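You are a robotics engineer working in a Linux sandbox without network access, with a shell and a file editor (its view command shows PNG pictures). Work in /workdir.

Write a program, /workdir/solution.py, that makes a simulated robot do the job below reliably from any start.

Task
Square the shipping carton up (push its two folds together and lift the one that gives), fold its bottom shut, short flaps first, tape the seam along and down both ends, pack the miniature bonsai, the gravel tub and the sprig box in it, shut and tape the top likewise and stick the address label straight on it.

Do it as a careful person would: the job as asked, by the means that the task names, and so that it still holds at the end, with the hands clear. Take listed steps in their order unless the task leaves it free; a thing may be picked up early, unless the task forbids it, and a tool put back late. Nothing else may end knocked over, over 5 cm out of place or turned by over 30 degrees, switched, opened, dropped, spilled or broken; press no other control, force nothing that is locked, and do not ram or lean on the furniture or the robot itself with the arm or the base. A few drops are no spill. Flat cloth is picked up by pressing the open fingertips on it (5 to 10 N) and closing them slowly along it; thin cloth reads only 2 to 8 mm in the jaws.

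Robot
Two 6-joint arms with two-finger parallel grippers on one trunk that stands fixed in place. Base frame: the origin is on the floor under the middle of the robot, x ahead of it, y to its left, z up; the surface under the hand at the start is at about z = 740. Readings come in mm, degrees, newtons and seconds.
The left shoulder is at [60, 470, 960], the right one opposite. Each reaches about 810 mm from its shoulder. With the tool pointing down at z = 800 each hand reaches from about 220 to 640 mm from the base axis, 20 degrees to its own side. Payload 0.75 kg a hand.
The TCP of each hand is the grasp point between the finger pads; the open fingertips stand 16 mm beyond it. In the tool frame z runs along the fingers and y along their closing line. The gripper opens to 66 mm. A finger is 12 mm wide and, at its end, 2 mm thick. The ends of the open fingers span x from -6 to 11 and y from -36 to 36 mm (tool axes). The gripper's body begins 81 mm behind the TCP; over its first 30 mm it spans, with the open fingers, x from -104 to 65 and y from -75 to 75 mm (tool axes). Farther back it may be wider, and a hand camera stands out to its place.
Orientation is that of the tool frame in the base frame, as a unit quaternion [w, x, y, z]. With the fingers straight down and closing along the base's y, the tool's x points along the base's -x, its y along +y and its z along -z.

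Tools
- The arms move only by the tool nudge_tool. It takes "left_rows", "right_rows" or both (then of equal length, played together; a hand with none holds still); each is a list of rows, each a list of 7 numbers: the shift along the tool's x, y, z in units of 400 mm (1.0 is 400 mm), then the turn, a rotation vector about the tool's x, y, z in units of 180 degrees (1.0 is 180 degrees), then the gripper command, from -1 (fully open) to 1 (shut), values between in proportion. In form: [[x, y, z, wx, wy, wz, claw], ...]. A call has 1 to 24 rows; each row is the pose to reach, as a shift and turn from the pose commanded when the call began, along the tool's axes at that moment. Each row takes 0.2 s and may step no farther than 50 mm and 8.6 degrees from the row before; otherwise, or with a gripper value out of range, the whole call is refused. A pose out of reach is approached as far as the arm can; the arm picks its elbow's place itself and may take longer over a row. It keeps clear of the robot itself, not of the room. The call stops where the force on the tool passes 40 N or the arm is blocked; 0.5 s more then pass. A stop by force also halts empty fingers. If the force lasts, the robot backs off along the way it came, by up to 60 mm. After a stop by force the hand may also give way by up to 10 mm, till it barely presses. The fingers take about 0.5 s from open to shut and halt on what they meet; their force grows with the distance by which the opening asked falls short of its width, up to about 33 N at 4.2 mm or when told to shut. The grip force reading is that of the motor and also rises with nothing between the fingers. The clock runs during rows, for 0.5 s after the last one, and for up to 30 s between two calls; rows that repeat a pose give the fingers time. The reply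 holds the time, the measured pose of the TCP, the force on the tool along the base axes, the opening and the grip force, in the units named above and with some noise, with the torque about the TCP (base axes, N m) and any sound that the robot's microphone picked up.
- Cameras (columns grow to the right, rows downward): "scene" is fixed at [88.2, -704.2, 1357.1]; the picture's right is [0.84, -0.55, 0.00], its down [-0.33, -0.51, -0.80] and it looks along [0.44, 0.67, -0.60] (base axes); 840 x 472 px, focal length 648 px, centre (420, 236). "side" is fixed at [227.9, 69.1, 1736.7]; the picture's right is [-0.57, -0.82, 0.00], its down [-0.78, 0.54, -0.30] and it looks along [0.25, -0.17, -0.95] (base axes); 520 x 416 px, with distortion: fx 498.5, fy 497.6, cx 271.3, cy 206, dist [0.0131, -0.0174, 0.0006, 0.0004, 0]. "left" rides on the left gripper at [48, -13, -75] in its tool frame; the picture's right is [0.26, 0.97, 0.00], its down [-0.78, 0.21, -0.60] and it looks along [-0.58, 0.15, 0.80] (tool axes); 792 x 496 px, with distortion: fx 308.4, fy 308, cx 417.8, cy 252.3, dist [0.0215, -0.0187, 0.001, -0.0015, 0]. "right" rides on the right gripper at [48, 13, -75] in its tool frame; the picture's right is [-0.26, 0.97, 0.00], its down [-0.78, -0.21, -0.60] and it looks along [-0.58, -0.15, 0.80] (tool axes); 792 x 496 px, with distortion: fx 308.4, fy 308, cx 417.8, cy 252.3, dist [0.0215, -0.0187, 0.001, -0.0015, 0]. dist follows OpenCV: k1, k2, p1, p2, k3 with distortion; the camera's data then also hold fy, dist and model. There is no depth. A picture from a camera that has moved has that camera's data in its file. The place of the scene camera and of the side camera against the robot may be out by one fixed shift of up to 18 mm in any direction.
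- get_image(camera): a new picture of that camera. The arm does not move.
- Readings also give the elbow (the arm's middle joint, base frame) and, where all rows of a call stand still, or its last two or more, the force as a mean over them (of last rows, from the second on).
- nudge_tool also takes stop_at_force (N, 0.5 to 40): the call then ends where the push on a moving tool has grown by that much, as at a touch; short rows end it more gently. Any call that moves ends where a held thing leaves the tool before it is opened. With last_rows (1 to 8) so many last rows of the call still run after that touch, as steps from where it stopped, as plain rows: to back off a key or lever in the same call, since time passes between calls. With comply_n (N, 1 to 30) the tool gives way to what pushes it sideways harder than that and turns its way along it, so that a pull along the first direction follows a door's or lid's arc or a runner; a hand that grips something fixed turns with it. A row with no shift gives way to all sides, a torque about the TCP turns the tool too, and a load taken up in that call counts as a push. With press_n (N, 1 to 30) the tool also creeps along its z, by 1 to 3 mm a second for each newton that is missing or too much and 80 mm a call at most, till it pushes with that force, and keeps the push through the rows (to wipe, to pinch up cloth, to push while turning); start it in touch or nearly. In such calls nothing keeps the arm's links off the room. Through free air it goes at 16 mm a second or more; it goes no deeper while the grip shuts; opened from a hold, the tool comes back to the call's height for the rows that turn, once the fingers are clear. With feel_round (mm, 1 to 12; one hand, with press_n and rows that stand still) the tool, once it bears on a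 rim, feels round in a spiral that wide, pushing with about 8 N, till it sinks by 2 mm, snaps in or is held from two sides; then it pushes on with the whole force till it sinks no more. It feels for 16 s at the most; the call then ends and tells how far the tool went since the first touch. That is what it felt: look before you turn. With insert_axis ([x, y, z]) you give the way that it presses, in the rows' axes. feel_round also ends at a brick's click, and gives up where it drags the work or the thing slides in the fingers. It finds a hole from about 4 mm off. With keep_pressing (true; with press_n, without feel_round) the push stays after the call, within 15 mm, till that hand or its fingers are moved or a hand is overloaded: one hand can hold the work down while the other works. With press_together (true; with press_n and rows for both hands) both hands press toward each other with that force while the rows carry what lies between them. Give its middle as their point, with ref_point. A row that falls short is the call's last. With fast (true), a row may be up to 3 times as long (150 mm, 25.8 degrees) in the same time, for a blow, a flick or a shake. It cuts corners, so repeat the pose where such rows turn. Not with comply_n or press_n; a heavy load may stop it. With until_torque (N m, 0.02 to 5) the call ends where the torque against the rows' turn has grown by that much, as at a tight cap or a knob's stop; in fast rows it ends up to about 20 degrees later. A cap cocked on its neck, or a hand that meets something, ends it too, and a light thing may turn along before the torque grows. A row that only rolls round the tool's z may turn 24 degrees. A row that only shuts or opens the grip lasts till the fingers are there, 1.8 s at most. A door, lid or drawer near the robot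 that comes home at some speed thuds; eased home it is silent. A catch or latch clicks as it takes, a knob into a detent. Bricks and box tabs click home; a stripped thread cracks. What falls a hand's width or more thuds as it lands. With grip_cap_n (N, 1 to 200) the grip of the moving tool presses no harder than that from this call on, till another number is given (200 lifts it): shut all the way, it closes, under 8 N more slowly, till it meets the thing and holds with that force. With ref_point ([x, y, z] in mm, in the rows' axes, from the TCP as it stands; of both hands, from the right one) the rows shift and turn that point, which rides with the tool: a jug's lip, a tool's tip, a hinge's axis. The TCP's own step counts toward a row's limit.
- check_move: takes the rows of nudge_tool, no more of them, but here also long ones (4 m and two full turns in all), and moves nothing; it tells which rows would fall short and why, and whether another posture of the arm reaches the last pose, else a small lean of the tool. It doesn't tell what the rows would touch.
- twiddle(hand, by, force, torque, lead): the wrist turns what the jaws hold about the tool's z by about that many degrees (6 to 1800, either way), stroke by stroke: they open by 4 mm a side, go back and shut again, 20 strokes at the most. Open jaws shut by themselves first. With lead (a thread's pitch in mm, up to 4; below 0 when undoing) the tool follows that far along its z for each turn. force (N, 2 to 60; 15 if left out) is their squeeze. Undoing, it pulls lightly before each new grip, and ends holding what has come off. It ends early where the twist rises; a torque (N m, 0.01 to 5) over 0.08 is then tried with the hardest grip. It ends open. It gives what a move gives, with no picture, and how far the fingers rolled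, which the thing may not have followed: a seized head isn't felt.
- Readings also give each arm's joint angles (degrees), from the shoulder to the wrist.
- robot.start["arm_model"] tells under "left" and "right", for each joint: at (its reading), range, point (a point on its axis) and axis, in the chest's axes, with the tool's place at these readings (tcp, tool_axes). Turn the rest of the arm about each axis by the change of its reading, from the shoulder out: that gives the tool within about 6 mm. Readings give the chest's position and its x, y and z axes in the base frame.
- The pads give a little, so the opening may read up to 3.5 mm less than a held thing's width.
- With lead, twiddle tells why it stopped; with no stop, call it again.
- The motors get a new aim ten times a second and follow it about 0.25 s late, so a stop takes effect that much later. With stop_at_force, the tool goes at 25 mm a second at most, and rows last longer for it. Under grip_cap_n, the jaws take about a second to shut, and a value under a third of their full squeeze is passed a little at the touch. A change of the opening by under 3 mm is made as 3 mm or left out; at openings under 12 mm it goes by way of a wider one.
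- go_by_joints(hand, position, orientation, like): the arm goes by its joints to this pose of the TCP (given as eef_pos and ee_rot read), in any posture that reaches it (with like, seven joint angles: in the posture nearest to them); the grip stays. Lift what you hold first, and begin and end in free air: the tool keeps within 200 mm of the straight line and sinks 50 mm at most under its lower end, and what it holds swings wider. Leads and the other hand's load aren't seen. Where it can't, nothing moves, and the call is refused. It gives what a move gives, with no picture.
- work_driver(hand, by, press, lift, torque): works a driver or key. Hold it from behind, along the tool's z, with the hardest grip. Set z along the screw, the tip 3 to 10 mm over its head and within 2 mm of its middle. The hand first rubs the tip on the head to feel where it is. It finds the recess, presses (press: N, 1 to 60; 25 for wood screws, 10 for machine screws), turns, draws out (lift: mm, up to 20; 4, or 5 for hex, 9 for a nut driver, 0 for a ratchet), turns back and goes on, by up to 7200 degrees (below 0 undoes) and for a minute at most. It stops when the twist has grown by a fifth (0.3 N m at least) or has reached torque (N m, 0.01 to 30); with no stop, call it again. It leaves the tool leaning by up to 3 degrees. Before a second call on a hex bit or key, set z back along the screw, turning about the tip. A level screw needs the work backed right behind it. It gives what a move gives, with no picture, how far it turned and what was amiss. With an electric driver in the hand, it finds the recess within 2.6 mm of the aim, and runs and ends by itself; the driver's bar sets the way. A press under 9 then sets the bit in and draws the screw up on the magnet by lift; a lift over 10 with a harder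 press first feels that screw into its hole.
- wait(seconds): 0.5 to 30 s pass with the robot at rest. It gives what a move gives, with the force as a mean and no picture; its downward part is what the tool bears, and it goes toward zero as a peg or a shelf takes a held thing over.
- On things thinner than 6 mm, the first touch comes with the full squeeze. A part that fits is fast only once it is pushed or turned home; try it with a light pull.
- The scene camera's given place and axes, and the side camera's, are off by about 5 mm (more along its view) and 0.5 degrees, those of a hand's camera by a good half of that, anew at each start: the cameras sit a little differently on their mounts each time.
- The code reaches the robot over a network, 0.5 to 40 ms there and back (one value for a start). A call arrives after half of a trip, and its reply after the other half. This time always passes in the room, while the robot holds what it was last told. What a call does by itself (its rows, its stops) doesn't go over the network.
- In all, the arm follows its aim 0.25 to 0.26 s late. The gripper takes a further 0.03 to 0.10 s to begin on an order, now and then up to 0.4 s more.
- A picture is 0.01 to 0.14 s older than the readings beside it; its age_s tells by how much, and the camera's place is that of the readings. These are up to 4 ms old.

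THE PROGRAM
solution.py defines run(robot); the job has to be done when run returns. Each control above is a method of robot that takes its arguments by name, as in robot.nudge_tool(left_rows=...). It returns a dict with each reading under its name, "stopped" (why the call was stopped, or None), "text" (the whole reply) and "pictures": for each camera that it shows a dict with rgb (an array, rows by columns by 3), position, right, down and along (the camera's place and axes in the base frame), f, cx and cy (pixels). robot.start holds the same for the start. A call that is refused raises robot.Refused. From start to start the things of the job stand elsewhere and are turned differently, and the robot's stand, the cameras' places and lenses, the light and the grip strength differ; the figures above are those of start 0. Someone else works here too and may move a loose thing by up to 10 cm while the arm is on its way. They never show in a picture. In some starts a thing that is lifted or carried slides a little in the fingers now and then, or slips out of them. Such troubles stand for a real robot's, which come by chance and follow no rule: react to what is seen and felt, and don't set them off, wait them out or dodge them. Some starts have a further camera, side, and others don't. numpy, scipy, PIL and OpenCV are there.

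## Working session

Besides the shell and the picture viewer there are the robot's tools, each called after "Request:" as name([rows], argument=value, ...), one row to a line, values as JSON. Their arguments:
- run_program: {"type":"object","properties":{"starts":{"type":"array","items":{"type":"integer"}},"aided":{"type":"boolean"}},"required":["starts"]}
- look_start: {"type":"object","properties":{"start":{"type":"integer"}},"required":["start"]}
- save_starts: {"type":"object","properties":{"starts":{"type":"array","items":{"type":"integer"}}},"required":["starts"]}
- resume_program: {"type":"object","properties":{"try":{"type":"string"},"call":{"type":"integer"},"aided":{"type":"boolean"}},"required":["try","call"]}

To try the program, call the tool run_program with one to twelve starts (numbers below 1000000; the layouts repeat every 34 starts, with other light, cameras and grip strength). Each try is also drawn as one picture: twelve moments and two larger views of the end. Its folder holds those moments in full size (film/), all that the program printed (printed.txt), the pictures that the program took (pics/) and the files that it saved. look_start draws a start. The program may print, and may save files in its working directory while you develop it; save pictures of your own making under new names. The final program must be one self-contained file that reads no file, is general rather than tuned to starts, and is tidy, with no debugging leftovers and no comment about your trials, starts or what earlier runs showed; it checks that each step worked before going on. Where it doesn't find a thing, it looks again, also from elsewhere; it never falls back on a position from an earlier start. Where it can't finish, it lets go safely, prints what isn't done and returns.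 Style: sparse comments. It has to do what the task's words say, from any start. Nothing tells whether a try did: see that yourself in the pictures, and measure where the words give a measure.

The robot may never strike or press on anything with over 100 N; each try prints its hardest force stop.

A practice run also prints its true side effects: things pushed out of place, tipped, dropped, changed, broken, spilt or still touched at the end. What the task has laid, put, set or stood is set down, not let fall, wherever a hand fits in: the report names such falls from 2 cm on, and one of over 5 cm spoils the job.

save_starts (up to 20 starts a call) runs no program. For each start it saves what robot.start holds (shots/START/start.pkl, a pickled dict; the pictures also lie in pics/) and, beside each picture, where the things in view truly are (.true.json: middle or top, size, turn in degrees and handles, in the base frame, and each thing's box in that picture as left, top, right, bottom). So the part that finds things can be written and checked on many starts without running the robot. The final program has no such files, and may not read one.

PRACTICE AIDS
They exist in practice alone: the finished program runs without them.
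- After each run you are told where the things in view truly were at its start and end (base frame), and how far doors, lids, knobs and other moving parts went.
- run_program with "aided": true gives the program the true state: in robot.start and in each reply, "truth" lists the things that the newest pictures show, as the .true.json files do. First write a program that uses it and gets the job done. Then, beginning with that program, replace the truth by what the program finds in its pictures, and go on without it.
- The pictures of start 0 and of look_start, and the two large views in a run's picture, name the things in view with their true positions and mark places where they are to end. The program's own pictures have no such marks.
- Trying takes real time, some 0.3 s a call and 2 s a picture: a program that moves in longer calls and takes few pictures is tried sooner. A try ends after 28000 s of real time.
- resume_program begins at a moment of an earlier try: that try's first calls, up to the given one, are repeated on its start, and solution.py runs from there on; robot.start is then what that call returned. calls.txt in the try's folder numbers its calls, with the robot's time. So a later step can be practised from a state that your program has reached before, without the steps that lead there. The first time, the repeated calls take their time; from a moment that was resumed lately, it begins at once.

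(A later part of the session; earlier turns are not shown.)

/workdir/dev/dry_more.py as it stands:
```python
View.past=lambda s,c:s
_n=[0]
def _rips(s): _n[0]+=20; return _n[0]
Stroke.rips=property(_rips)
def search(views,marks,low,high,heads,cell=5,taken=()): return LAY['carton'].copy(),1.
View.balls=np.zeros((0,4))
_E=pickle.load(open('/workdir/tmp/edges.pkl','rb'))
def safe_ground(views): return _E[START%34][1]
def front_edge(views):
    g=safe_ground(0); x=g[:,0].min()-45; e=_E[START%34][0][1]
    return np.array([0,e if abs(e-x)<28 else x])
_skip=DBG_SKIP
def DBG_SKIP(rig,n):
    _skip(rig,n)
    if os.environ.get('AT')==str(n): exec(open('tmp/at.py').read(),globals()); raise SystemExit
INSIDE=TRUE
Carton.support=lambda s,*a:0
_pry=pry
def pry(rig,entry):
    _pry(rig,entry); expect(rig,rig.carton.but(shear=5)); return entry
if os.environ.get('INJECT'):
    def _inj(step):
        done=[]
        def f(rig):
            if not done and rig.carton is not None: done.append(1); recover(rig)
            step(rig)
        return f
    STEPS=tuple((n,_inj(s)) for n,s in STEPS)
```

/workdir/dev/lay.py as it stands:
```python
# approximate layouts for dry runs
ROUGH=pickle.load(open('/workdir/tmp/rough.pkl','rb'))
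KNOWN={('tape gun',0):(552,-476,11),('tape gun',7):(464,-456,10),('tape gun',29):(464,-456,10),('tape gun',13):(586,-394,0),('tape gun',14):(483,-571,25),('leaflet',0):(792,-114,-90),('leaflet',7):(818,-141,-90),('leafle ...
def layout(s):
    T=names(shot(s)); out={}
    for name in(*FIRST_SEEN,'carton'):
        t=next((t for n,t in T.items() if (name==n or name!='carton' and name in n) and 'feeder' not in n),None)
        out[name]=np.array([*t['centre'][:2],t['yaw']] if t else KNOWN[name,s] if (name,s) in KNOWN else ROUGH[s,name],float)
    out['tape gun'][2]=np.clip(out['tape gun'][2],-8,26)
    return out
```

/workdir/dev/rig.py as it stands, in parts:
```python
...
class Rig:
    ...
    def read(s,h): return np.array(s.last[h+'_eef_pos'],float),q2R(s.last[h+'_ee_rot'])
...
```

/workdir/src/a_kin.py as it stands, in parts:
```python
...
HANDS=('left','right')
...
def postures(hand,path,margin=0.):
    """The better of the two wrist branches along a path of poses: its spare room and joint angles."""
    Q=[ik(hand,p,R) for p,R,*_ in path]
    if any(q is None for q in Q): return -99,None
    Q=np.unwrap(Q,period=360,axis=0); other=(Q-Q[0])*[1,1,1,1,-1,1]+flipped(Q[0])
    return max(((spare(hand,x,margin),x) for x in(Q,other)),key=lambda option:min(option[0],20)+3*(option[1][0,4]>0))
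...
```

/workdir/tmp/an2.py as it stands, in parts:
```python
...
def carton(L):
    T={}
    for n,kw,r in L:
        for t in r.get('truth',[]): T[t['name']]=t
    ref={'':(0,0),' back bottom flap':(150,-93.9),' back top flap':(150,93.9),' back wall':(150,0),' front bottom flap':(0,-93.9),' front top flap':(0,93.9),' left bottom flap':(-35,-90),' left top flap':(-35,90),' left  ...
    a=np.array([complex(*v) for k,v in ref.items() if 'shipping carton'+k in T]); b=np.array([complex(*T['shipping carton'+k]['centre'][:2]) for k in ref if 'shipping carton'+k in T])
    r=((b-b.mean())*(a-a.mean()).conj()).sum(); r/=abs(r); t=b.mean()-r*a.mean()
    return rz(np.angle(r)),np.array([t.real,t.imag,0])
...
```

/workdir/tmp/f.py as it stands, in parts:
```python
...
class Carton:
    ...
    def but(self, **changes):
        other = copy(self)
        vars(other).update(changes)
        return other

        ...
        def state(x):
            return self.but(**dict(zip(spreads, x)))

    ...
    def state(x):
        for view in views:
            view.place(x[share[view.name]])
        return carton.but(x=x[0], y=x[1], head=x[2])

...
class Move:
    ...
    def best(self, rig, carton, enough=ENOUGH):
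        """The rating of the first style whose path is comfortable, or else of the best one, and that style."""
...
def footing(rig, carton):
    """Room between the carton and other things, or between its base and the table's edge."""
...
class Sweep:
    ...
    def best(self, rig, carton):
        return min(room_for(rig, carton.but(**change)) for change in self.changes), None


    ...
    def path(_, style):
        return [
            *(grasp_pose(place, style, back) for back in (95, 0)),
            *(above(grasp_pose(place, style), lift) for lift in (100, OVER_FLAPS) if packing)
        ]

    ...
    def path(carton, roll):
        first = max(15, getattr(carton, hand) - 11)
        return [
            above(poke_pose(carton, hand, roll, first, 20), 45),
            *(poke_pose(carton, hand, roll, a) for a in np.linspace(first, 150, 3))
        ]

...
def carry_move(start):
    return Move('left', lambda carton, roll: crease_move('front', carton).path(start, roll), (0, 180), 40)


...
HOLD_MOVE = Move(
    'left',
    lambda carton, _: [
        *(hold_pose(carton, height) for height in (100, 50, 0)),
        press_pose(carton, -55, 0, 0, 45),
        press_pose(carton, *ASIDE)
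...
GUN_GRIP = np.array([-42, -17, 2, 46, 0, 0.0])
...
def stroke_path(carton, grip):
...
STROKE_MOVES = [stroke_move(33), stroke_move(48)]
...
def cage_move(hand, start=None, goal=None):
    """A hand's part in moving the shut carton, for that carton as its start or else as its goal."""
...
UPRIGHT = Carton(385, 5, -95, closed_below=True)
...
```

```bash
cd /workdir; cat src/a_kin.py; sed -n 1,72p runs/144_start303/out.txt | cut -c1-200 | head -40; cat dev/hook.py | head -80
```

```text
"""Builds, packs, tapes and labels a shipping carton with two arms. Millimetres, degrees and newtons throughout."""
import re
from contextlib import suppress
from copy import copy
from functools import partial
from itertools import product, takewhile

import cv2
import numpy as np
from scipy.spatial.transform import Rotation

HANDS=('left','right')
SIDE={'left':-1,'right':1}
OTHER={'left':'right','right':'left'}
TABLE=740.
UP=np.array([0,0,1.])
Q_LOW=np.array([-175,-104,2,-175,-105,-175.])
Q_HIGH=np.array([175,70,155,175,126,175.])
STIFFNESS=np.array([72,160,136,100,60,20.])
FLANGE_TO_TOOL=np.array([[0,0,1.],[0,1,0],[-1,0,0]])
WRIST=199.6
ELBOW_BENT=22
TIP=16.
norm=np.linalg.norm

class Trouble(Exception):
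    """A step did not go as planned."""

#: Geometry and kinematics
def sin(deg): return np.sin(np.radians(deg))
def cos(deg): return np.cos(np.radians(deg))
def rx(deg): c,s=cos(deg),sin(deg); return np.array([[1,0,0],[0,c,-s],[0,s,c]])
def ry(deg): c,s=cos(deg),sin(deg); return np.array([[c,0,s],[0,1,0],[-s,0,c]])
def rz(deg): c,s=cos(deg),sin(deg); return np.array([[c,-s,0],[s,c,0],[0,0,1]])
def spin(vector): return Rotation.from_rotvec(vector,degrees=True).as_matrix()
def spin_of(R): return Rotation.from_matrix(R).as_rotvec(degrees=True)
def wrap(deg,period=360): return (deg+period/2)%period-period/2
def unit(v): return np.asarray(v,float)/norm(v,axis=-1,keepdims=True)
def level(head): return np.array([cos(head),sin(head),0.])
def bearing(v): return np.degrees(np.arctan2(v[1],v[0]))
def cross(a,b): return a[...,[1,2,0]]*b[...,[2,0,1]]-a[...,[2,0,1]]*b[...,[1,2,0]]
def frame(z,y):
    z=unit(z); y=unit(y-z*(y@z))
    return np.stack([cross(y,z),y,z],1)
def orient(head,down,roll=0.):
    """Tool orientation; at roll 0 the fingers close level and the camera is underneath."""
    return rz(head)@ry(down)@FLANGE_TO_TOOL@rz(roll)
def by_tip(point,R): return point-R[:,2]*TIP,R
def shoulder(hand): return np.array([60,-470.*SIDE[hand],960])
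def chain(hand,q):
    """TCP, tool axes, and a point on and the direction of each joint axis."""
    s=SIDE[hand]; base=shoulder(hand); waist=rz(s*q[0]); upper=waist@ry(q[1]); fore=upper@ry(q[2]-90)
    elbow=base+upper@[60,0,300]; wrist=elbow+fore[:,0]*300; flange=fore@rx(s*q[3])@ry(q[4])
    axes=np.array([s*UP,upper[:,1],upper[:,1],s*fore[:,0],flange[:,1],s*flange[:,0]])
    return wrist+flange[:,0]*WRIST,flange@rx(s*q[5])@FLANGE_TO_TOOL,np.array([base,base,elbow,wrist,wrist,wrist]),axes
def fk(hand,q): return chain(hand,q)[:2]
def mounted(hand,error,p,R): M=spin(error[3:]); return shoulder(hand)+M@(p-shoulder(hand))+error[:3],M@R
def chains(hand,Q):
    """Elbows, wrists, TCPs and tool axes of many postures at once."""
    s=SIDE[hand]
    def about(axis,deg): return Rotation.from_rotvec(deg[:,None]*np.eye(3)[axis],degrees=True).as_matrix()
    upper=about(2,s*Q[:,0])@about(1,Q[:,1]); fore=upper@about(1,Q[:,2]-90)
    elbow=shoulder(hand)+upper@[60,0,300]; wrist=elbow+fore[...,0]*300
    flange=fore@about(0,s*Q[:,3])@about(1,Q[:,4])@about(0,s*Q[:,5])
    return elbow,wrist,wrist+flange[...,0]*WRIST,flange@FLANGE_TO_TOOL
def ik(hand,p,R,near=None):
    s=SIDE[hand]; wrist=p-R[:,2]*WRIST-shoulder(hand); r=np.hypot(*wrist[:2]); span=norm(wrist); upper=np.hypot(60,300)
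    if not 60<span<upper+299: return None
    lean=np.arctan2(r,wrist[2])-np.arccos((upper**2+span**2-300**2)/(2*upper*span))
    pitch=np.degrees(np.arctan2(upper*np.cos(lean)-wrist[2],r-upper*np.sin(lean)))
    q2=np.degrees(lean-np.arctan2(60,300)); M=(rz(bearing(wrist))@ry(pitch)).T@R@FLANGE_TO_TOOL.T
    hand_angles=np.degrees([s*np.arctan2(M[1,0],-M[2,0]),np.arccos(np.clip(M[0,0],-1,1)),s*np.arctan2(M[0,1],M[0,2])])
    q=np.array([s*bearing(wrist),q2,pitch-q2+90,*hand_angles])
    if near is None: return q
    options=np.array([q,flipped(q)]); options[:,3::2]=near[3::2]+wrap(options[:,3::2]-near[3::2])
    return options[np.abs(options-near).sum(1).argmin()]
def flipped(q): return np.array([*q[:3],wrap(q[3]+180),-q[4],wrap(q[5]+180)])
def jacobian(hand,q):
    p,_,points,axes=chain(hand,q)
    return np.vstack([cross(axes,p-points).T/1000,axes.T])
def slack(hand,q):
    """How far each joint sags under the arm's weight, and how far friction makes it trail."""
    p,_,points,axes=chain(hand,q); base,elbow,wrist=points[1:4]; load=np.zeros(6)
    for mass,centre,n in((.8,base+.68*(elbow-base),2),(.75,elbow+.6*(wrist-elbow),3),(.95,(wrist+p)/2,6)):
        load[:n]+=(cross(centre-points[:n],-UP*mass*.00981)*axes[:n]).sum(1)
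    return load*[0,.135,.15,.3,.15,0],np.array([.21,.2+.05*abs(load[1]),.42,.1,.1,.22])
def hand_balls(hand,gap):
    """Spheres (x, y, z, radius) that cover the gripper, in tool axes."""
    fingers=[(0,s*(gap/2+y),z,r) for s in(-1,1) for y,z,r in((1,12,6),(4,0,11),(8,-18,17),(12,-40,24),(12,-62,26))]
    rail=[(x,y,-85,18) for x in(-17,17) for y in(-60,-30,0,30,60)]+[(-15,y,-113,16) for y in(-60,60)]
    body=[(-5,0,-115,42),(0,0,-160,42),(0,0,-200,45),(-90,0,-113,35),(-55,0,-110,25),(50,13*SIDE[hand],-85,25)]
    return np.array(fingers+rail+body,float)
def arm_balls(hand,Q,gap,load=()):
    elbow,wrist,p,R=chains(hand,np.atleast_2d(Q)); balls=np.vstack([hand_balls(hand,gap),*load]); t=np.linspace(0,.85,5)[:,None]
    centres=[p[:,None]+balls[:,:3]@R.transpose(0,2,1),elbow[:,None]+(wrist-elbow)[:,None]*t,shoulder(hand)+(elbow-shoulder(hand))[:,None]*t[2:]]
    return np.concatenate(centres,1),np.r_[balls[:,3],[40]*5,[50]*3]
def spare(hand,Q,margin=0.):
    """Least room to the joint limits, the wrist's singularity, full stretch and the robot's trunk."""
    Q=np.atleast_2d(Q); centres,radii=arm_balls(hand,Q,66); stretch=norm(chains(hand,Q)[1]-shoulder(hand),axis=1).max()
    trunk=(np.maximum(centres[...,0]-174,centres[...,2]-846)-radii).min()+3-margin
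    lean=np.abs(Q[:,4:5])*np.c_[cos(Q[:,3]),sin(Q[:,3])]; bend=norm(np.linspace(lean,np.vstack([lean[1:],lean[-1]]),6),axis=-1)
    return min((Q-Q_LOW).min(),(Q_HIGH-Q).min(),bend.min()-10,(592-stretch)*.7,trunk)
def postures(hand,path,margin=0.):
    """The better of the two wrist branches along a path of poses: its spare room and joint angles."""
    Q=[ik(hand,p,R) for p,R,*_ in path]
    if any(q is None for q in Q): return -99,None
    Q=np.unwrap(Q,period=360,axis=0); other=(Q-Q[0])*[1,1,1,1,-1,1]+flipped(Q[0])
    return max(((spare(hand,x,margin),x) for x in(Q,other)),key=lambda option:min(option[0],20)+3*(option[1][0,4]>0))
def block(origin,head,*spans):
    """An obstacle made of boxes, each given by its least and greatest corner."""
    low,high=np.array(spans,float).transpose(1,0,2)
    return np.array(origin,float),rz(head),(low+high)/2,(high-low)/2
def block_gap(thing,points):
    origin,R,centres,halves=thing; beyond=np.abs(((points-origin)@R)[...,None,:]-centres)-halves
    return (norm(np.maximum(beyond,0),axis=-1)+np.minimum(beyond.max(-1),0)).min(-1)
== 0 find the things #0 rss 89 cpu 0
50 share 94 <504,-150,-102.1 s2.0L 0,0,0,0> |T 509,-148 y-102 t0 
58 leaflet=871,-207,-90 tape gun=583,-518,4.3 label=669,160,-81 sprig box=513,73,32 gravel tub=395,52,0 bonsai=555,265,0 0,346
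== 1 make room for the carton #58 rss 330 cpu 17
62 take sprig box 514,72,32 |T 517,74,757 y-148 t0 180,20,24,24
64 miss l:1.5,0.1,1.2
69 opening 49
75 parked sprig box 440,310,50 20
78 take bonsai 555,264,0 |T 559,266,783 y58 t0 340,0,28,0
80 miss l:0.9,0.9,0.9
83 opening 51
85 hanging 0 78 78 |T 559,266,801 y58 t0 555,263,786
87 hanging 0 69 69 |T 553,385,802 y69 t3 548,382,787
91 parked bonsai 550,380,12.1 20
95 take gravel tub 396,52,0 |T 400,53,771 y128 t0 300,0,45,0
97 miss l:1.8,1.1,0.3
100 opening 49
106 parked gravel tub 390,410,41 105
== 2 open the carton #106 rss 330 cpu 19
106 station <420,15,-85.0 s48.0 0,0,0,0> 9.7 66,10,10,10,10,10,10,10,10
106 station <480,-50,-105.0 s2.0L 0,0,0,0> 25 10,9.6,10,9.9,10
111 track 3 <503,-150,-101.8 s1.2L 0,0,0,0> 92 1.4 |T 509,-148 y-102 t0 lw2
111 shove right 270,51,0 False,110,0 <454,-139,-101.8 s1.2L 0,0,0,0>
118 track 3 <458,-140,-104.8 s1.3L 0,0,0,0> 98 2.1 |T 464,-137 y-105 t0 lw2
120 track 4 <458,-140,-105.0 s2.1L 0,0,0,0> 97 0.7 |T 464,-137 y-105 t0 lw2
120 station <480,-50,-105.0 s2.1L 0,0,0,0> 25 9.6,9.9,10,10,10
124 track 3 <459,-140,-105.0 s1.5L 0,0,0,0> 96 1 |T 464,-137 y-105 t0 lw2
124 shove right 180,92,0 False,80,0 <483,-50,-105.0 s1.5L 0,0,0,0>
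130 track 3 <483,-53,-105.2 s1.6L 0,0,0,0> 98 1.1 |T 488,-50 y-105 t0 lw2
130 station <483,-53,-105.2 s1.6L 0,0,0,0> 27 9.6,9.8,10,10,10
136 track 3 <483,-54,-105.1 s1.5L 0,0,0,0> 96 0.5 |T 488,-50 y-105 t0 lw2
142 floor left=-0.5 right=-7.8 l:1.6,-2.1,6.7 r:-0.6,0.3,-0.8
148 in l:-1.8,-1.5,1.5
149 pin 4.2
150 pin 3.4
152 slide -2 3.4,9.3,0
153 under r:1,-0.7,0.3
155 lifted l:1.9,-4.1,5.9 r:-0.3,-3.7,-4.2 |T 495,-53 y-106 t0 fb-1 lw20 rb2
164 track 3 <491,-53,-106.4 s6.3L 0,0,0,0> 96 0.5 |T 496,-50 y-106 t0 lw7 rb1
185 track 3 <489,-52,-106.0 s7.4L 0,0,0,0> 97 0.6 |T 496,-50 y-106 t0 lw7 rb1

# ---- dev hooks ----
import sys,pickle,io,base64,traceback,resource,time,faulthandler
class Log:
    def __init__(s,robot): s.r=robot; s.start=dict(robot.start,pictures={h:dict(position=[0,0,0],right=[1,0,0],down=[0,1,0],along=[0,0,1]) for h in HANDS}) if STATE else robot.start; s.Refused=robot.Refused; s.log=[('start',{},robot.start)]; s.truth={}; s.take(robot.start)
    def take(s,r):
        if 'truth' in r: s.now={t['name'].replace('shipping carton ','').replace('shipping ',''):t for t in r['truth']}; s.truth.update(s.now)
    def __getattr__(s,n):
        def f(**kw):
            r=getattr(s.r,n)(**kw); s.take(r); s.log.append((n,kw,dict(r,pictures={c:dict(p,rgb=cv2.imencode('.jpg',p['rgb'],[1,96])[1]) for c,p in r.get('pictures',{}).items()}))); return r
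        return f
    now={}
class Pk(pickle.Pickler):
    def persistent_id(s,o):
        if isinstance(o,type) and o.__module__==Rig.__module__: return o.__name__
        if isinstance(o,Log): return 'ROBOT'
class Un(pickle.Unpickler):
    def persistent_load(s,n): return globals()[n]
SNAP={}; ROBOT=None; RIG=None
def ncall(): return OFFSET+len(ROBOT.log)-1
def fmt(x):
    if isinstance(x,Carton): return '<%.0f,%.0f,%.1f s%.1f%s %s>'%(x.x,x.y,x.head,x.shear,'L'*x.lying+'B'*x.closed_below,fmt(np.array([x.left,x.right,x.front,x.back])))
    if isinstance(x,dict): return ' '.join(f'{k}={fmt(v)}' for k,v in x.items())
    if isinstance(x,(np.ndarray,list,tuple)): return ','.join(fmt(v) for v in x)
    if isinstance(x,(float,np.floating)): return ('%.1f'%x).replace('-0.0','0').replace('.0','') if abs(x)<20 else '%.0f'%x
    return str(x)
def DBG(*a): print(ncall(),*map(fmt,a))
def DBG_TRACE(): print(*[l.strip().split(', ')[-1][3:]+':'+l.split('line ')[1].split(',')[0] for l in traceback.format_exc().split('\n') if l.strip().startswith('File')][1:])
def TRUE(name='carton'):
    T=ROBOT.now
    if name!='carton':
        t=next((t for n,t in T.items() if name in n and 'feeder' not in n),None); return '|T '+(fmt(t['centre'])+' y%.0f t%s'%(t['yaw'],t.get('tilt')) if t else '-')
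    c=T.get('carton'); k=T.get('back wall'); o='|T '
    if c: o+=fmt((np.array(c['centre'][:2])+k['centre'][:2])/2 if k and c['centre'][2]>760 else c['centre'][:2])+' y%.0f t%s '%(c['yaw'],c['tilt'])
    return o+' '.join(''.join(w[0] if w!='back' else 'k' for w in n.split()[:2])+'%.0f'%T[n]['now'] for n in sorted(T) if 'now' in T[n] and abs(T[n]['now'])>=1 and n not in('back wall','right wall') and('wall' in n or 'flap' in n) and not(n.split()[1]=='bottom' and 'left top flap' in T and RIG.carton and RIG.carton.closed_below))
def MISS(*hands): return ' '.join(h[0]+':'+fmt(RIG[h].miss) for h in hands or HANDS)
def DBG_SKIP(rig,number):
    global RIG; RIG=rig
    if number<FIRST: return True
    if number==FIRST and STATE:
        vars(rig).update(vars(Un(io.BytesIO(base64.b64decode(STATE))).load()))
        for arm in rig.arms.values(): arm.margin=0.
        if FORCE:
            for arm in rig.arms.values(): arm.update(ROBOT.r.start); arm.forget()
            exec(FORCE,globals(),{'rig':rig})
        if vars(rig).pop("gun_out",0): rig.astray.add("tape gun")
    f=io.BytesIO(); Pk(f).dump(rig); SNAP[number]=(ncall(),f.getvalue())
    if number>LAST: raise SystemExit
    print(f'== {number} {STEPS[number][0]} #{ncall()} rss {resource.getrusage(0).ru_maxrss>>10} cpu {time.process_time():.0f}')
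real_run=run
def run(robot):
    global ROBOT
    old=sys.stdout; sys.stdout=open('out.txt','w',buffering=1); faulthandler.enable(sys.stdout); ROBOT=Log(robot)
    try:
        real_run(ROBOT); f=io.BytesIO(); Pk(f).dump(RIG); SNAP.setdefault(len(STEPS),(ncall(),f.getvalue()))
    except SystemExit: pass
    except Exception: print(traceback.format_exc(limit=-3))
    finally:
        n,kw,r=ROBOT.log[0]; ROBOT.log[0]=(n,kw,dict(r,pictures={c:dict(p,rgb=cv2.imencode('.jpg',p['rgb'],[1,96])[1]) for c,p in r.get('pictures',{}).items()}))
        pickle.dump(ROBOT.log,open('log.pkl','wb')); pickle.dump(SNAP,open('state.pkl','wb')); print('end',ncall(),ROBOT.log[-1][2].get('t')); sys.stdout.close(); sys.stdout=old
def DBG_LOOK(*a,cam='scene',of=None,inside=None): ROBOT.get_image(camera=cam); DBG(*a,MISS(),INSIDE(inside) if inside else TRUE(of or 'carton'))
def INSIDE(name):
    T=ROBOT.truth; t=next((t for n,t in T.items() if name in n and 'feeder' not in n),None); c,k=T['carton'],T['back wall']; mid=(np.array(c['centre'])+k['centre'])/2; d=RIG.carton.head+wrap(c['yaw']-RIG.carton.head,180)
    return '|uvz '+fmt((np.array(t['centre'])-mid)@rz(d))+' y%.0f t%s'%(wrap(t['yaw']-d,90),t.get('tilt'))+('' if any(name in n for n in ROBOT.now) else ' OLD')
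```

```bash
cd /workdir; cat dev/dry2.py | head -40; grep -n "def rate" -A14 src/b_rig.py; grep -n "def make_room" -B30 -A25 src/f_clear.py | cut -c1-330
```

```text
# kinematic dry run with perfect vision: python3 dev/dry2.py starts... [-v]
import sys,os,time,io,contextlib,traceback
args=[a for a in sys.argv[1:] if a[0]!='-']; VERB='-v' in sys.argv
exec(open('/workdir/dev/off.py').read())
class Mock:
    class Refused(Exception): pass
    def __init__(s,st): s.start=st; s.st=dict(st,stopped=None,text=''); s.n=s.pics=0; s.t=0; s.q={h:np.delete(st[h+'_joint angles'],2) for h in HANDS}; s.cmd={h:fk(h,s.q[h]) for h in HANDS}; [s.put(h,s.q[h]) for h in HANDS]
    def put(s,h,q):
        s.q[h]=q; p,R=fk(h,q+slack(h,q)[0]); x,y,z,w=Rotation.from_matrix(R).as_quat(); s.st.update({h+'_eef_pos':p,h+'_ee_rot':[w,x,y,z],h+'_joint angles':np.insert(q+slack(h,q)[0],2,0)})
    def out(s): s.n+=1; return dict(s.st,pictures={})
    cap=200
    def nudge_tool(s,**kw):
        s.cap=kw.get('grip_cap_n',s.cap)
        for h in HANDS:
            rows=kw.get(h+'_rows')
            if not rows: continue
            assert len(rows)<=24
            p0,R0=s.cmd[h]; q=s.q[h]
            for r in rows:
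                p,R=p0+R0@np.array(r[:3])*400,R0@spin(np.array(r[3:6])*180); q=ik(h,p,R,q)
                if q is None or (q<Q_LOW-3).any() or (q>Q_HIGH+3).any(): raise Trouble(f'MOCK unreachable {h} {p} {q}')
            s.cmd[h]=(p,R); s.put(h,q-np.degrees(jacobian(h,q).T@RIG[h].wrench/STIFFNESS)-slack(h,q)[1]*RIG[h].way); s.st[h+'_opening']=max(33*(1-r[6]),50 if s.cap==10 else 20 if h=='right' and RIG.carton and RIG.carton.front>80 else 2); n=len(rows)
        s.t+=.2*n+.5; return s.out()
    def get_image(s,camera): s.pics+=1; return dict(pictures={camera:None})
    def go_by_joints(s,hand,position,orientation,like):
        q=np.delete(like,2); s.cmd[hand]=fk(hand,q); s.put(hand,q); return s.out()
    def wait(s,seconds): s.t+=seconds; return s.out()
class View:
    def __init__(s,rig,name,picture):
        s.name=name; s.p=np.array([88,-704,1357.]) if name=='scene' else rig[name].pose[0]+rig[name].pose[1]@rig[name].lens[0]
def fit(views,shape,guess,spread,*a,**k): shape(np.array(guess,float)); return np.array(guess,float),1.,np.zeros(len(guess))
exec(open('/workdir/dev/lay.py').read())
View.votes=lambda s,kind,points:(np.ones(points.shape[:2]),)*2
def search(views,marks,low,high,heads,cell=5): return LAY['carton'].copy(),1.
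def calibrate(rig,views,carton): return carton,1.
def front_edge(views): return np.array([0,EDGE.get(START%34,(260,410))[0]])
def safe_ground(views):
    P=patch(260,550,-100,EDGE.get(START%34,(250,410))[1]-45,TABLE); return P[P[:,0]>front_edge(0)[1]+45]
EDGE={1:(205,465),2:(260,460),3:(250,415),4:(310,460),5:(262,405),7:(255,520),8:(310,410),31:(310,410)}
def locate(rig,views,name,near=None): note(rig,name,LAY[name] if near is None else near); return True
139:    def rate(self,hand,path,gap=0,skip=('carton','table'),enough=15):
140-        """How comfortably a hand can follow a path; below zero it cannot."""
141-        room,Q=postures(hand,path,self[hand].margin)
142-        return room if Q is None else min(room,self.clearance(hand,Q,gap,skip,True).min(),enough)
143-    def route(self,hand,start,end,gap,room=25.):
144-        """A way through joint space, found with two random trees."""
145-        ends=self.clearance(hand,np.array([start,end]),gap)-3; rng=np.random.default_rng(1)
146-        def span(a,b): return norm((a-b)*[8,8,6,3,4,1.5],axis=-1)
147-        def free(a,b):
148-            Q=np.linspace(a,b,int(span(a,b)/22)+2); needed=np.minimum(ends[0]+room/250*span(Q,start),ends[1]+room/250*span(Q,end))
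149-            return (self.clearance(hand,Q,gap)>=np.minimum(room,needed)).all()
150-        if free(start,end): return [start,end]
151-        low=[-60,-80,22,-170,min(16,start[4],end[4]),-170]; trees=([[start]],[[end]])
152-        for k in range(1500):
153-            scatter=rng.normal(size=6)*[8,12,12,20,15,20]*rng.uniform(.3,1.5+k/200)
83-    line=parking_line(rig) if hand=='left' else 70; points=rig.ground[(room(rig.ground+UP*9)>width+12)&(rig.ground[:,1]>=line-120)]
84-    cost=norm(points-spot(place),axis=1)+6*np.maximum(80-room(points+UP*9),0)+5*np.maximum(line-points[:,1],0)*(hand=='left')+400*(points[:,1]<line-70)
85-    least=min(5,best_grasp(rig,hand,name,place)); move=grasp_move(hand,name,place); points=points[np.argsort(cost)]; footprint=patch(-length,length,-width,width,9,12)
86-    styles=[style for style in move.styles if move.rate(rig,rig.carton,style)>=least]; near=(0,30,-30,60,-60)
87-    spared={other:readiness(supposing(rig,name),other) for other in items_out(rig) if other!=name and rig.places[other][1]>line-120}
88-    usual=product((245,290),[7],points[:120],near,[styles[:3]]); unusual=product([290],[4],points[::3],(*near,90,-90),[styles[:10]])
89-    for beside,enough,point,turn,styles in(*usual,*unusual):
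90-        swing=bearing(point-shoulder(hand))-bearing(spot(place)-shoulder(hand)); goal=np.array([*point[:2],place[2]+swing+turn])
91-        if room(footprint@rz(goal[2]).T+point).min()<8: continue
92-        if(standing_up(rig,'left',name,goal)[1] if name in ROLLED else best_grasp(rig,'left',name,goal,beside*(hand=='left')))<enough: continue
93-        if any(readiness(supposing(rig,name,goal),other)<at_best for other,at_best in spared.items()): continue
94-        lift=20 if room(np.linspace(spot(place,20),point+UP*20,20))[2:].min()>=np.hypot(length,width) else 105
95-        for style in styles:
96-            if rig.rate(hand,carrying(place,goal,style,lift)[::3]+[grasp_pose(goal,style,back) for back in(0,95)],66,skip)>=least-2: return style,goal,lift
97-    raise Trouble(f'there is no place for the {name}')
98-def next_to_park(rig,names):
99-    """The hand and the item to move now: one of those named, or a neighbour that hems it in."""
100-    def ease(job): return min(1,best_grasp(rig,*job,rig.places[job[1]]))
101-    jobs=list(product(HANDS,names)); most=max(map(ease,jobs))
102-    if most<-2:
103-        gain={name:max(best_grasp(supposing(rig,name),*job,rig.places[job[1]]) for job in jobs)-most for name in items_out(rig)}
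104-        jobs+=[(hand,name) for name in sorted(gain,key=gain.get,reverse=True) for hand in HANDS if gain[name]>2]
105-    for hand,name in sorted(jobs,key=ease,reverse=True):
106-        with suppress(Trouble):
107-            if ease((hand,name))>-12 and parking(rig,hand,name,rig.places[name]): return hand,name
108-    raise Trouble(f'there is no way to move the {names[0]} aside')
109-def park(rig,hand,name):
110-    style,goal,lift=take(rig,hand,name,partial(parking,rig,hand,name))
111-    path=carrying(rig.places[name],goal,style,lift); lift_item(rig,hand,path[0]); rig.play({hand:path}); set_down(rig,hand,above(grasp_pose(goal,style),hanging(rig,hand)))
112-    note(rig,name,goal); rig.move(hand,*grasp_pose(goal,style,95),step=25); DBG('parked',name,goal,lift)
113:def make_room(rig):
114-    """Moves the items to the left, the largest first, away from where the carton is worked on."""
115-    parked=[]
116-    for _ in range(8):
117-        items=sorted(items_out(rig),key=lambda name:(KIND[name]!='sprig box',-rig.places[name][1]))
118-        names=[name for name in items if name not in parked and rig.carton.lying and rig.places[name][1]<parking_line(rig)-15 or readiness(rig,name)<0]
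119-        if not names: return
120-        hand,name=next_to_park(rig,names); park(rig,hand,name); parked+=[name]*(hand=='left')
121-    raise Trouble('the items are still in the way')
122-def shoved(carton,side,length,turn,t=1.):
123-    """The flat carton part way through a push along one of its axes."""
124-    head=carton.head+turn*t; x,y,_=carton.at(75,0,0)+level(carton.head+side+turn*t/2)*length*t-level(head)*75
125-    return carton.but(x=x,y=y,head=head)
126-def shoving(carton,side,length,turn,style):
127-    """Open fingertips push an edge, as far off its middle as the turn calls for, or press on top and drag."""
128-    on_top,*angles=style
129-    def pose(t,back=0.):
130-        now=shoved(carton,side,length,turn,t); head=now.head+side; depth=(136 if side%180 else 188)+back
131-        if on_top: return by_tip(now.at(75,0,12+back),orient(now.head+105,*angles))
132-        R=orient(head,*angles); height=2.8+max(6*R[2,0],-11*R[2,0])
133-        return by_tip(now.at(75,0,height)-level(head)*depth-level(head+90)*GYRATION**2*np.radians(turn)/length,R)
134-    return [above(pose(0,14),55),pose(0,14),*(pose(t) for t in np.linspace(0,1,int(length/12)+3)),pose(1,14),above(pose(1,14),55)]
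135-def shove_plans(carton,goal):
136-    """Sequences of one or two pushes (side, length, turn) that bring the flat carton to its goal, best first."""
137-    way=goal.at(75,0,0)-carton.at(75,0,0); wanted=goal.head-carton.head; plans=[]
138-    for side,corner,share in product((0,90,180,270),(90,-90),(1,.5,0)):
```

```bash
cd /workdir; cat dev/off.py | head -30; cat > tmp/l31.py <<'E'
import sys,glob
sys.argv=['x']
exec(open('/workdir/dev/dry2.py').read().split("for START")[0].split("for SEED")[0]) if 0 else exec(open('/workdir/dev/off.py').read())
import pickle,io
class Un(pickle.Unpickler):
    def persistent_load(s,n): return globals().get(n)
def load(d,k): return Un(io.BytesIO(pickle.load(open(d+'/state.pkl','rb'))[k][1])).load()
rig=load('runs/144_start303',6)
print(rig.carton.x,rig.carton.y,rig.places)
for x,y,h in ((435,-165,-50),(435,-163,-47.3),(444,-157,-47.5),(418,-174,-58.7),(380,-175,-50),(400,-175,-50),(420,-165,-50)):
    c=rig.carton.but(x=x,y=y,head=h)
    print(x,y,h,'foot %.1f'%footing(rig,c),'hold %.1f'%HOLD_MOVE.best(rig,c)[0],[round(m.best(rig,c)[0],1) for m in STROKE_MOVES],[round(postures('right',m.path(c,()))[0],1) for m in STROKE_MOVES],'carry %.1f'%carry_move(rig.carton).best(rig,c)[0],[round(cage_move(hh,goal=UPRIGHT).best(rig,c)[0],1) for hh in HANDS])
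print(rig.edge)
E
python3 tmp/l31.py
```

```text
# offline helpers: rebuild Views from logs
import sys,pickle,glob,json,time,os
os.chdir('/workdir')
for f in sorted(glob.glob('src/[a-y]_*.py')): exec(compile(open(f).read(),f,'exec'))
def DBG(*a,**k): pass
np.set_printoptions(suppress=True,linewidth=190,precision=1)
DQ={7:{'left':[.57,-.08,.19,-1.95,.07,-.21],'right':[-1.09,.26,.15,4.09,-1.73,1.7]},1:{'left':[.08,.22,-.36,-.13,.24,3.56],'right':[-.11,-.09,.37,.55,-.93,.25]}}
def rundir(d): return sorted(glob.glob(f'runs/{d}*'))[0]
def load(d):
    L=[l for l in pickle.load(open(rundir(d)+'/log.pkl','rb')) if l[0]!='note']
    for n,kw,r in L:
        for p in r['pictures'].values(): p['rgb']=cv2.imdecode(p['rgb'],1)
    return L
def shot(s):
    st=pickle.load(open(f'shots/{s}/start.pkl','rb')); T={}
    for f in glob.glob(f'shots/{s}/pics/*.true.json'):
        for t in json.load(open(f))['things']: T[t['name']]=t
    st['truth']=list(T.values()); return st
class Fake:
    def __init__(s,st): s.start=st
def names(r): return {t['name'].replace('shipping carton ','').replace('shipping ',''):t for t in r.get('truth',[])}
def replay(L,rig):
    for i,(n,kw,r) in enumerate(L):
        if 'left_eef_pos' in r:
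            for a in rig.arms.values(): a.update(r)
        if n in('get_image','start'):
            for c,p in r['pictures'].items():
                if c!='side': yield i,View(rig,c,p),names(r)
def draw(v,parts,reach=4,step=7.,z=1):
    im=cv2.resize(np.clip(v.rgb,0,255).astype(np.uint8)[...,::-1],None,fx=z,fy=z,interpolation=cv2.INTER_CUBIC)
436.21093893885154 -161.9760065163409 {'leaflet': array([ 870.9, -206.5,  -90.4]), 'tape gun': array([ 582.6, -517.8,    4.3]), 'label': array([669.5, 160.1, -81.1]), 'sprig box': array([440. , 310. ,  50.4]), 'gravel tub': array([390., 410.,   0.]), 'bonsai': array([550., 380.,   0.])}
435 -165 -50 foot 0.8 hold 2.0 [np.float64(-1.5), 10.0] [np.float64(-1.5), np.float64(27.7)] carry 10.0 [np.float64(4.6), 10.0]
435 -163 -47.3 foot -2.5 hold 6.2 [-99, 10.0] [-99, np.float64(21.9)] carry 10.0 [np.float64(4.6), 10.0]
444 -157 -47.5 foot 6.8 hold 4.8 [-99, 10.0] [-99, np.float64(17.4)] carry 10.0 [np.float64(4.6), 10.0]
418 -174 -58.7 foot -10.3 hold -99.0 [-99, np.float64(9.7)] [-99, np.float64(9.7)] carry 10.0 [np.float64(4.6), 10.0]
380 -175 -50 foot -54.2 hold 7.7 [np.float64(9.5), 10.0] [np.float64(9.5), np.float64(31.0)] carry 10.0 [np.float64(4.6), 10.0]
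400 -175 -50 foot -34.2 hold 6.1 [np.float64(10.0), 10.0] [np.float64(10.0), np.float64(31.0)] carry 10.0 [np.float64(4.6), 10.0]
420 -165 -50 foot -14.2 hold 3.9 [np.float64(3.4), 10.0] [np.float64(3.4), np.float64(30.9)] carry 10.0 [np.float64(4.6), 10.0]
[  0. 346.]
```

```bash
cd /workdir; grep -n "def front_edge" -A14 src/*.py | cut -c1-400; grep -h "^58 \|^5[0-9] leaflet\|leaflet=" runs/1[34]*/out.txt | awk '{print $NF}' | sort | uniq -c | sort -k2 | tr '\n' ' '; ls runs/144_start303 runs/144_start303/film; cat >> tmp/l31.py <<'E'
c=rig.carton.but(x=435,y=-165,head=-50)
for pitch in (33,36,39,42,45,48):
    P=stroke_path(c,np.r_[GUN_GRIP[:3],pitch,0,0]); print(pitch,[round(float(postures('right',[p])[0]),1) for p in P])
E
python3 tmp/l31.py | tail -6
```

```text
src/d_find.py:134:def front_edge(views):
src/d_find.py-135-    """The table's near edge as the coefficients of x over y."""
src/d_find.py-136-    X,Y=np.meshgrid(np.arange(170,420,4.),np.arange(-400,451,20.)); points=np.dstack([X,Y,X*0+TABLE]); votes=0
src/d_find.py-137-    for view in views:
src/d_find.py-138-        colours=view.colours(view.pixels(points)); votes=votes+view.shows(points)*(2*colour_is('table',colours)+colour_is('card',colours)-1)
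src/d_find.py-139-    rise=cv2.filter2D(np.clip(votes,-1,1),-1,np.r_[-np.ones(8),0,np.ones(8)][None]); rows=rise.max(1)>10; x,y=X[0,rise.argmax(1)][rows],Y[rows,0]
src/d_find.py-140-    if len(x)<5: raise Trouble("the table's edge was not seen")
src/d_find.py-141-    lines=[(slope,np.median(x-slope*y)) for slope in np.arange(-.3,.3,.01)]
src/d_find.py-142-    return np.array(min(lines,key=lambda line:np.median(np.abs(np.polyval(line,y)-x))))
src/d_find.py-143-def safe_ground(views):
src/d_find.py-144-    """Points on the left half of the table that lie well within its edges."""
src/d_find.py-145-    X,Y=np.meshgrid(np.arange(180,640,10.),np.arange(-100,600,10.)); points=np.dstack([X,Y,X*0+TABLE])
src/d_find.py-146-    votes,known=np.sum([view.votes('table',points) for view in views],0); seen=cv2.morphologyEx(np.uint8(votes>.2-.4*known),cv2.MORPH_OPEN,np.ones((3,3)))
src/d_find.py-147-    border=max(cv2.findContours(seen,cv2.RETR_EXTERNAL,cv2.CHAIN_APPROX_SIMPLE)[0],key=cv2.contourArea)
src/d_find.py-148-    return points[(cv2.erode(cv2.fillConvexPoly(seen*0,cv2.convexHull(border),1),np.ones((9,9)))>0)&(X>255)&(X<560)&(Y<480)]
      1 -1,204       1 -1,205       1 -1,207       1 -1,246       1 -1,248       2 -1,249       1 -1,250       2 -1,252       4 -1,254       1 -1,255       2 -1,256       1 -1,301       1 -2,254       1 -2,256       4 0,0,24,0       3 0,202       1 0,206       1 0,242       1 0,246       1 0,250       3 0,254       2 0,258       2 0,294       2 0,302       3 0,306       4 0,346       1 1,198       1 1,246       2 1,247       2 1,252       1 1,254       1 1,256       1 1,302       1 1,303       1 1,346       1 180,0,24,0       1 2,204       3 2,250       1 2,252       1 320,0,45,0 runs/144_start303:
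calls.txt
film
film.png
log.pkl
out.txt
pics
printed.txt
solution.py
state.pkl

runs/144_start303/film:
00_0s.png
01_35s.png
02_129s.png
03_180s.png
04_242s.png
05_281s.png
06_351s.png
07_380s.png
08_438s.png
09_482s.png
10_575s.png
11_618s.png
33 [-1.5, -0.4, 20.6, 54.4, 32.5, 3.1, 19.5]
36 [5.2, 6.3, 27.5, 49.8, 39.6, 10.1, 26.5]
39 [12.1, 13.1, 34.5, 45.2, 46.7, 17.2, 31.0]
42 [19.0, 19.9, 41.6, 40.7, 51.7, 24.4, 33.0]
45 [25.9, 25.8, 47.9, 36.1, 55.2, 31.6, 34.8]
48 [32.8, 27.7, 49.5, 31.6, 57.3, 38.8, 36.4]
```

```bash
cd /workdir; python3 - <<'E'
import glob,re
import numpy as np
rows=[]
for f in sorted(glob.glob('runs/1[2-4]*/out.txt')):
    cur=None
    for l in open(f):
        m=re.match(r'\d+ (-?\d+),(\d+),(\d+),\S+ rol \S+ grip (\S+)',l)
        if not m: continue
        u,z,sw=map(int,m.groups()[:3]); p=float(m.group(4).split(',')[3])
        if (u,z,sw)==(142,12,141): cur={'f':f,'s':p}; rows.append(cur)
        elif cur is not None:
            if u==-10: cur['m']=p
            if u==-91: cur['e']=p
            if (u,z,sw)==(-134,44,33): cur['l']=p
            if (u,z,sw)==(-126,12,32): cur['b']=p
for k in 'smelb':
    v=np.array([r[k] for r in rows if k in r]); print(k,len(v),np.percentile(v,[0,5,25,50,75,95,100]))
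E
```

```text
s 411 [28. 33. 44. 47. 49. 51. 53.]
m 205 [29. 34. 42. 46. 48. 51. 55.]
e 205 [28. 33. 41. 44. 47. 51. 57.]
l 205 [29.  33.2 41.  45.  48.  51.  58. ]
b 203 [28.  33.  39.  44.  47.  54.9 67. ]
```

```bash
cd /workdir; ls runs/143_start294 runs/143_start294/film; ls runs/143_start294/pics | tail -12; python3 -c "
from PIL import Image
print(Image.open('runs/143_start294/film.png').size, Image.open(sorted(__import__('glob').glob('runs/143_start294/film/*'))[-1]).size)"; cat tmp/s4.py
```

```text
runs/143_start294:
calls.txt
film
film.png
pics
printed.txt
solution.py

runs/143_start294/film:
00_0s.png
01_156s.png
02_480s.png
03_683s.png
04_873s.png
05_1043s.png
06_1192s.png
07_1290s.png
08_1363s.png
09_1484s.png
10_1537s.png
11_1586s.png
965_right.json
965_right.png
974_scene.json
974_scene.png
975_left.json
975_left.png
976_right.json
976_right.png
998_scene.json
998_scene.png
999_left.json
999_left.png
(1280, 1000) (640, 400)
import sys; sys.path.insert(0,'/workdir/tmp'); from v import *
import glob,os
def face(views,c,side):
    "rectified picture of an end wall (side=+-1) or of the top (0), from the best view"
    if side: A,Z=np.meshgrid(np.arange(-85,85,.8),np.arange(66,-66,-.8)); P=c.mid+c.d*side*113.5+c.v*A[...,None]*side+UP*Z[...,None]; n=c.d*side
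    else: U,V=np.meshgrid(np.arange(-120,120,1.),np.arange(82.5,-82.5,-1.)); P=c.mid+c.d*U[...,None]+c.v*V[...,None]+UP*57; n=UP
    def score(v): m=P.mean((0,1)); return v.shows(P[::8,::8]).mean()**3*max(0,unit(v.p-m)@n)*min(1.,v.focal[0]/norm(v.p-m))
    v=max(views,key=score); return np.uint8(np.clip(v.rgb(v.pixels(P)),0,255))[...,::-1]
rows=[]
for d in sorted(glob.glob('/workdir/runs/'+sys.argv[1]+'*')):
    R=Run(os.path.basename(d)); a,b=R.S[15][0]-8,R.S[17][0]; c=R.snap(R.S[15][0]).carton
    views=[R.view(k) for k in R.pics if a<=k<=b]; late=views[-6:]
    im=np.hstack([face(views,c,-1),face(views[:8],c,0),face(views,c,1)]).copy(); cv2.putText(im,d[-3:],(2,14),0,.5,(255,255,255),1); rows.append(im)
n=(len(rows)+1)//2; rows+=[rows[0]*0]*(2*n-len(rows)); cv2.imwrite('/workdir/tmp/m.png',np.hstack([np.vstack(rows[:n]),np.vstack(rows[n:])]))
```

```bash
cd /workdir; python3 - <<'E'
import cv2,glob,numpy as np
ims=[]
for d in sorted(glob.glob('runs/143_start*')):
    im=cv2.imread(d+'/film.png')[600:]
    a=cv2.resize(im[60:330,130:530],None,fx=1,fy=1); b=im[60:330,770:1170]
    m=np.hstack([a,b]).copy(); cv2.putText(m,d[-3:],(4,20),0,.7,(0,0,255),2); ims.append(m)
cv2.imwrite('tmp/m.png',np.hstack([np.vstack(ims[:6]),np.vstack(ims[6:])]))
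E
```

```text
(no output)
```

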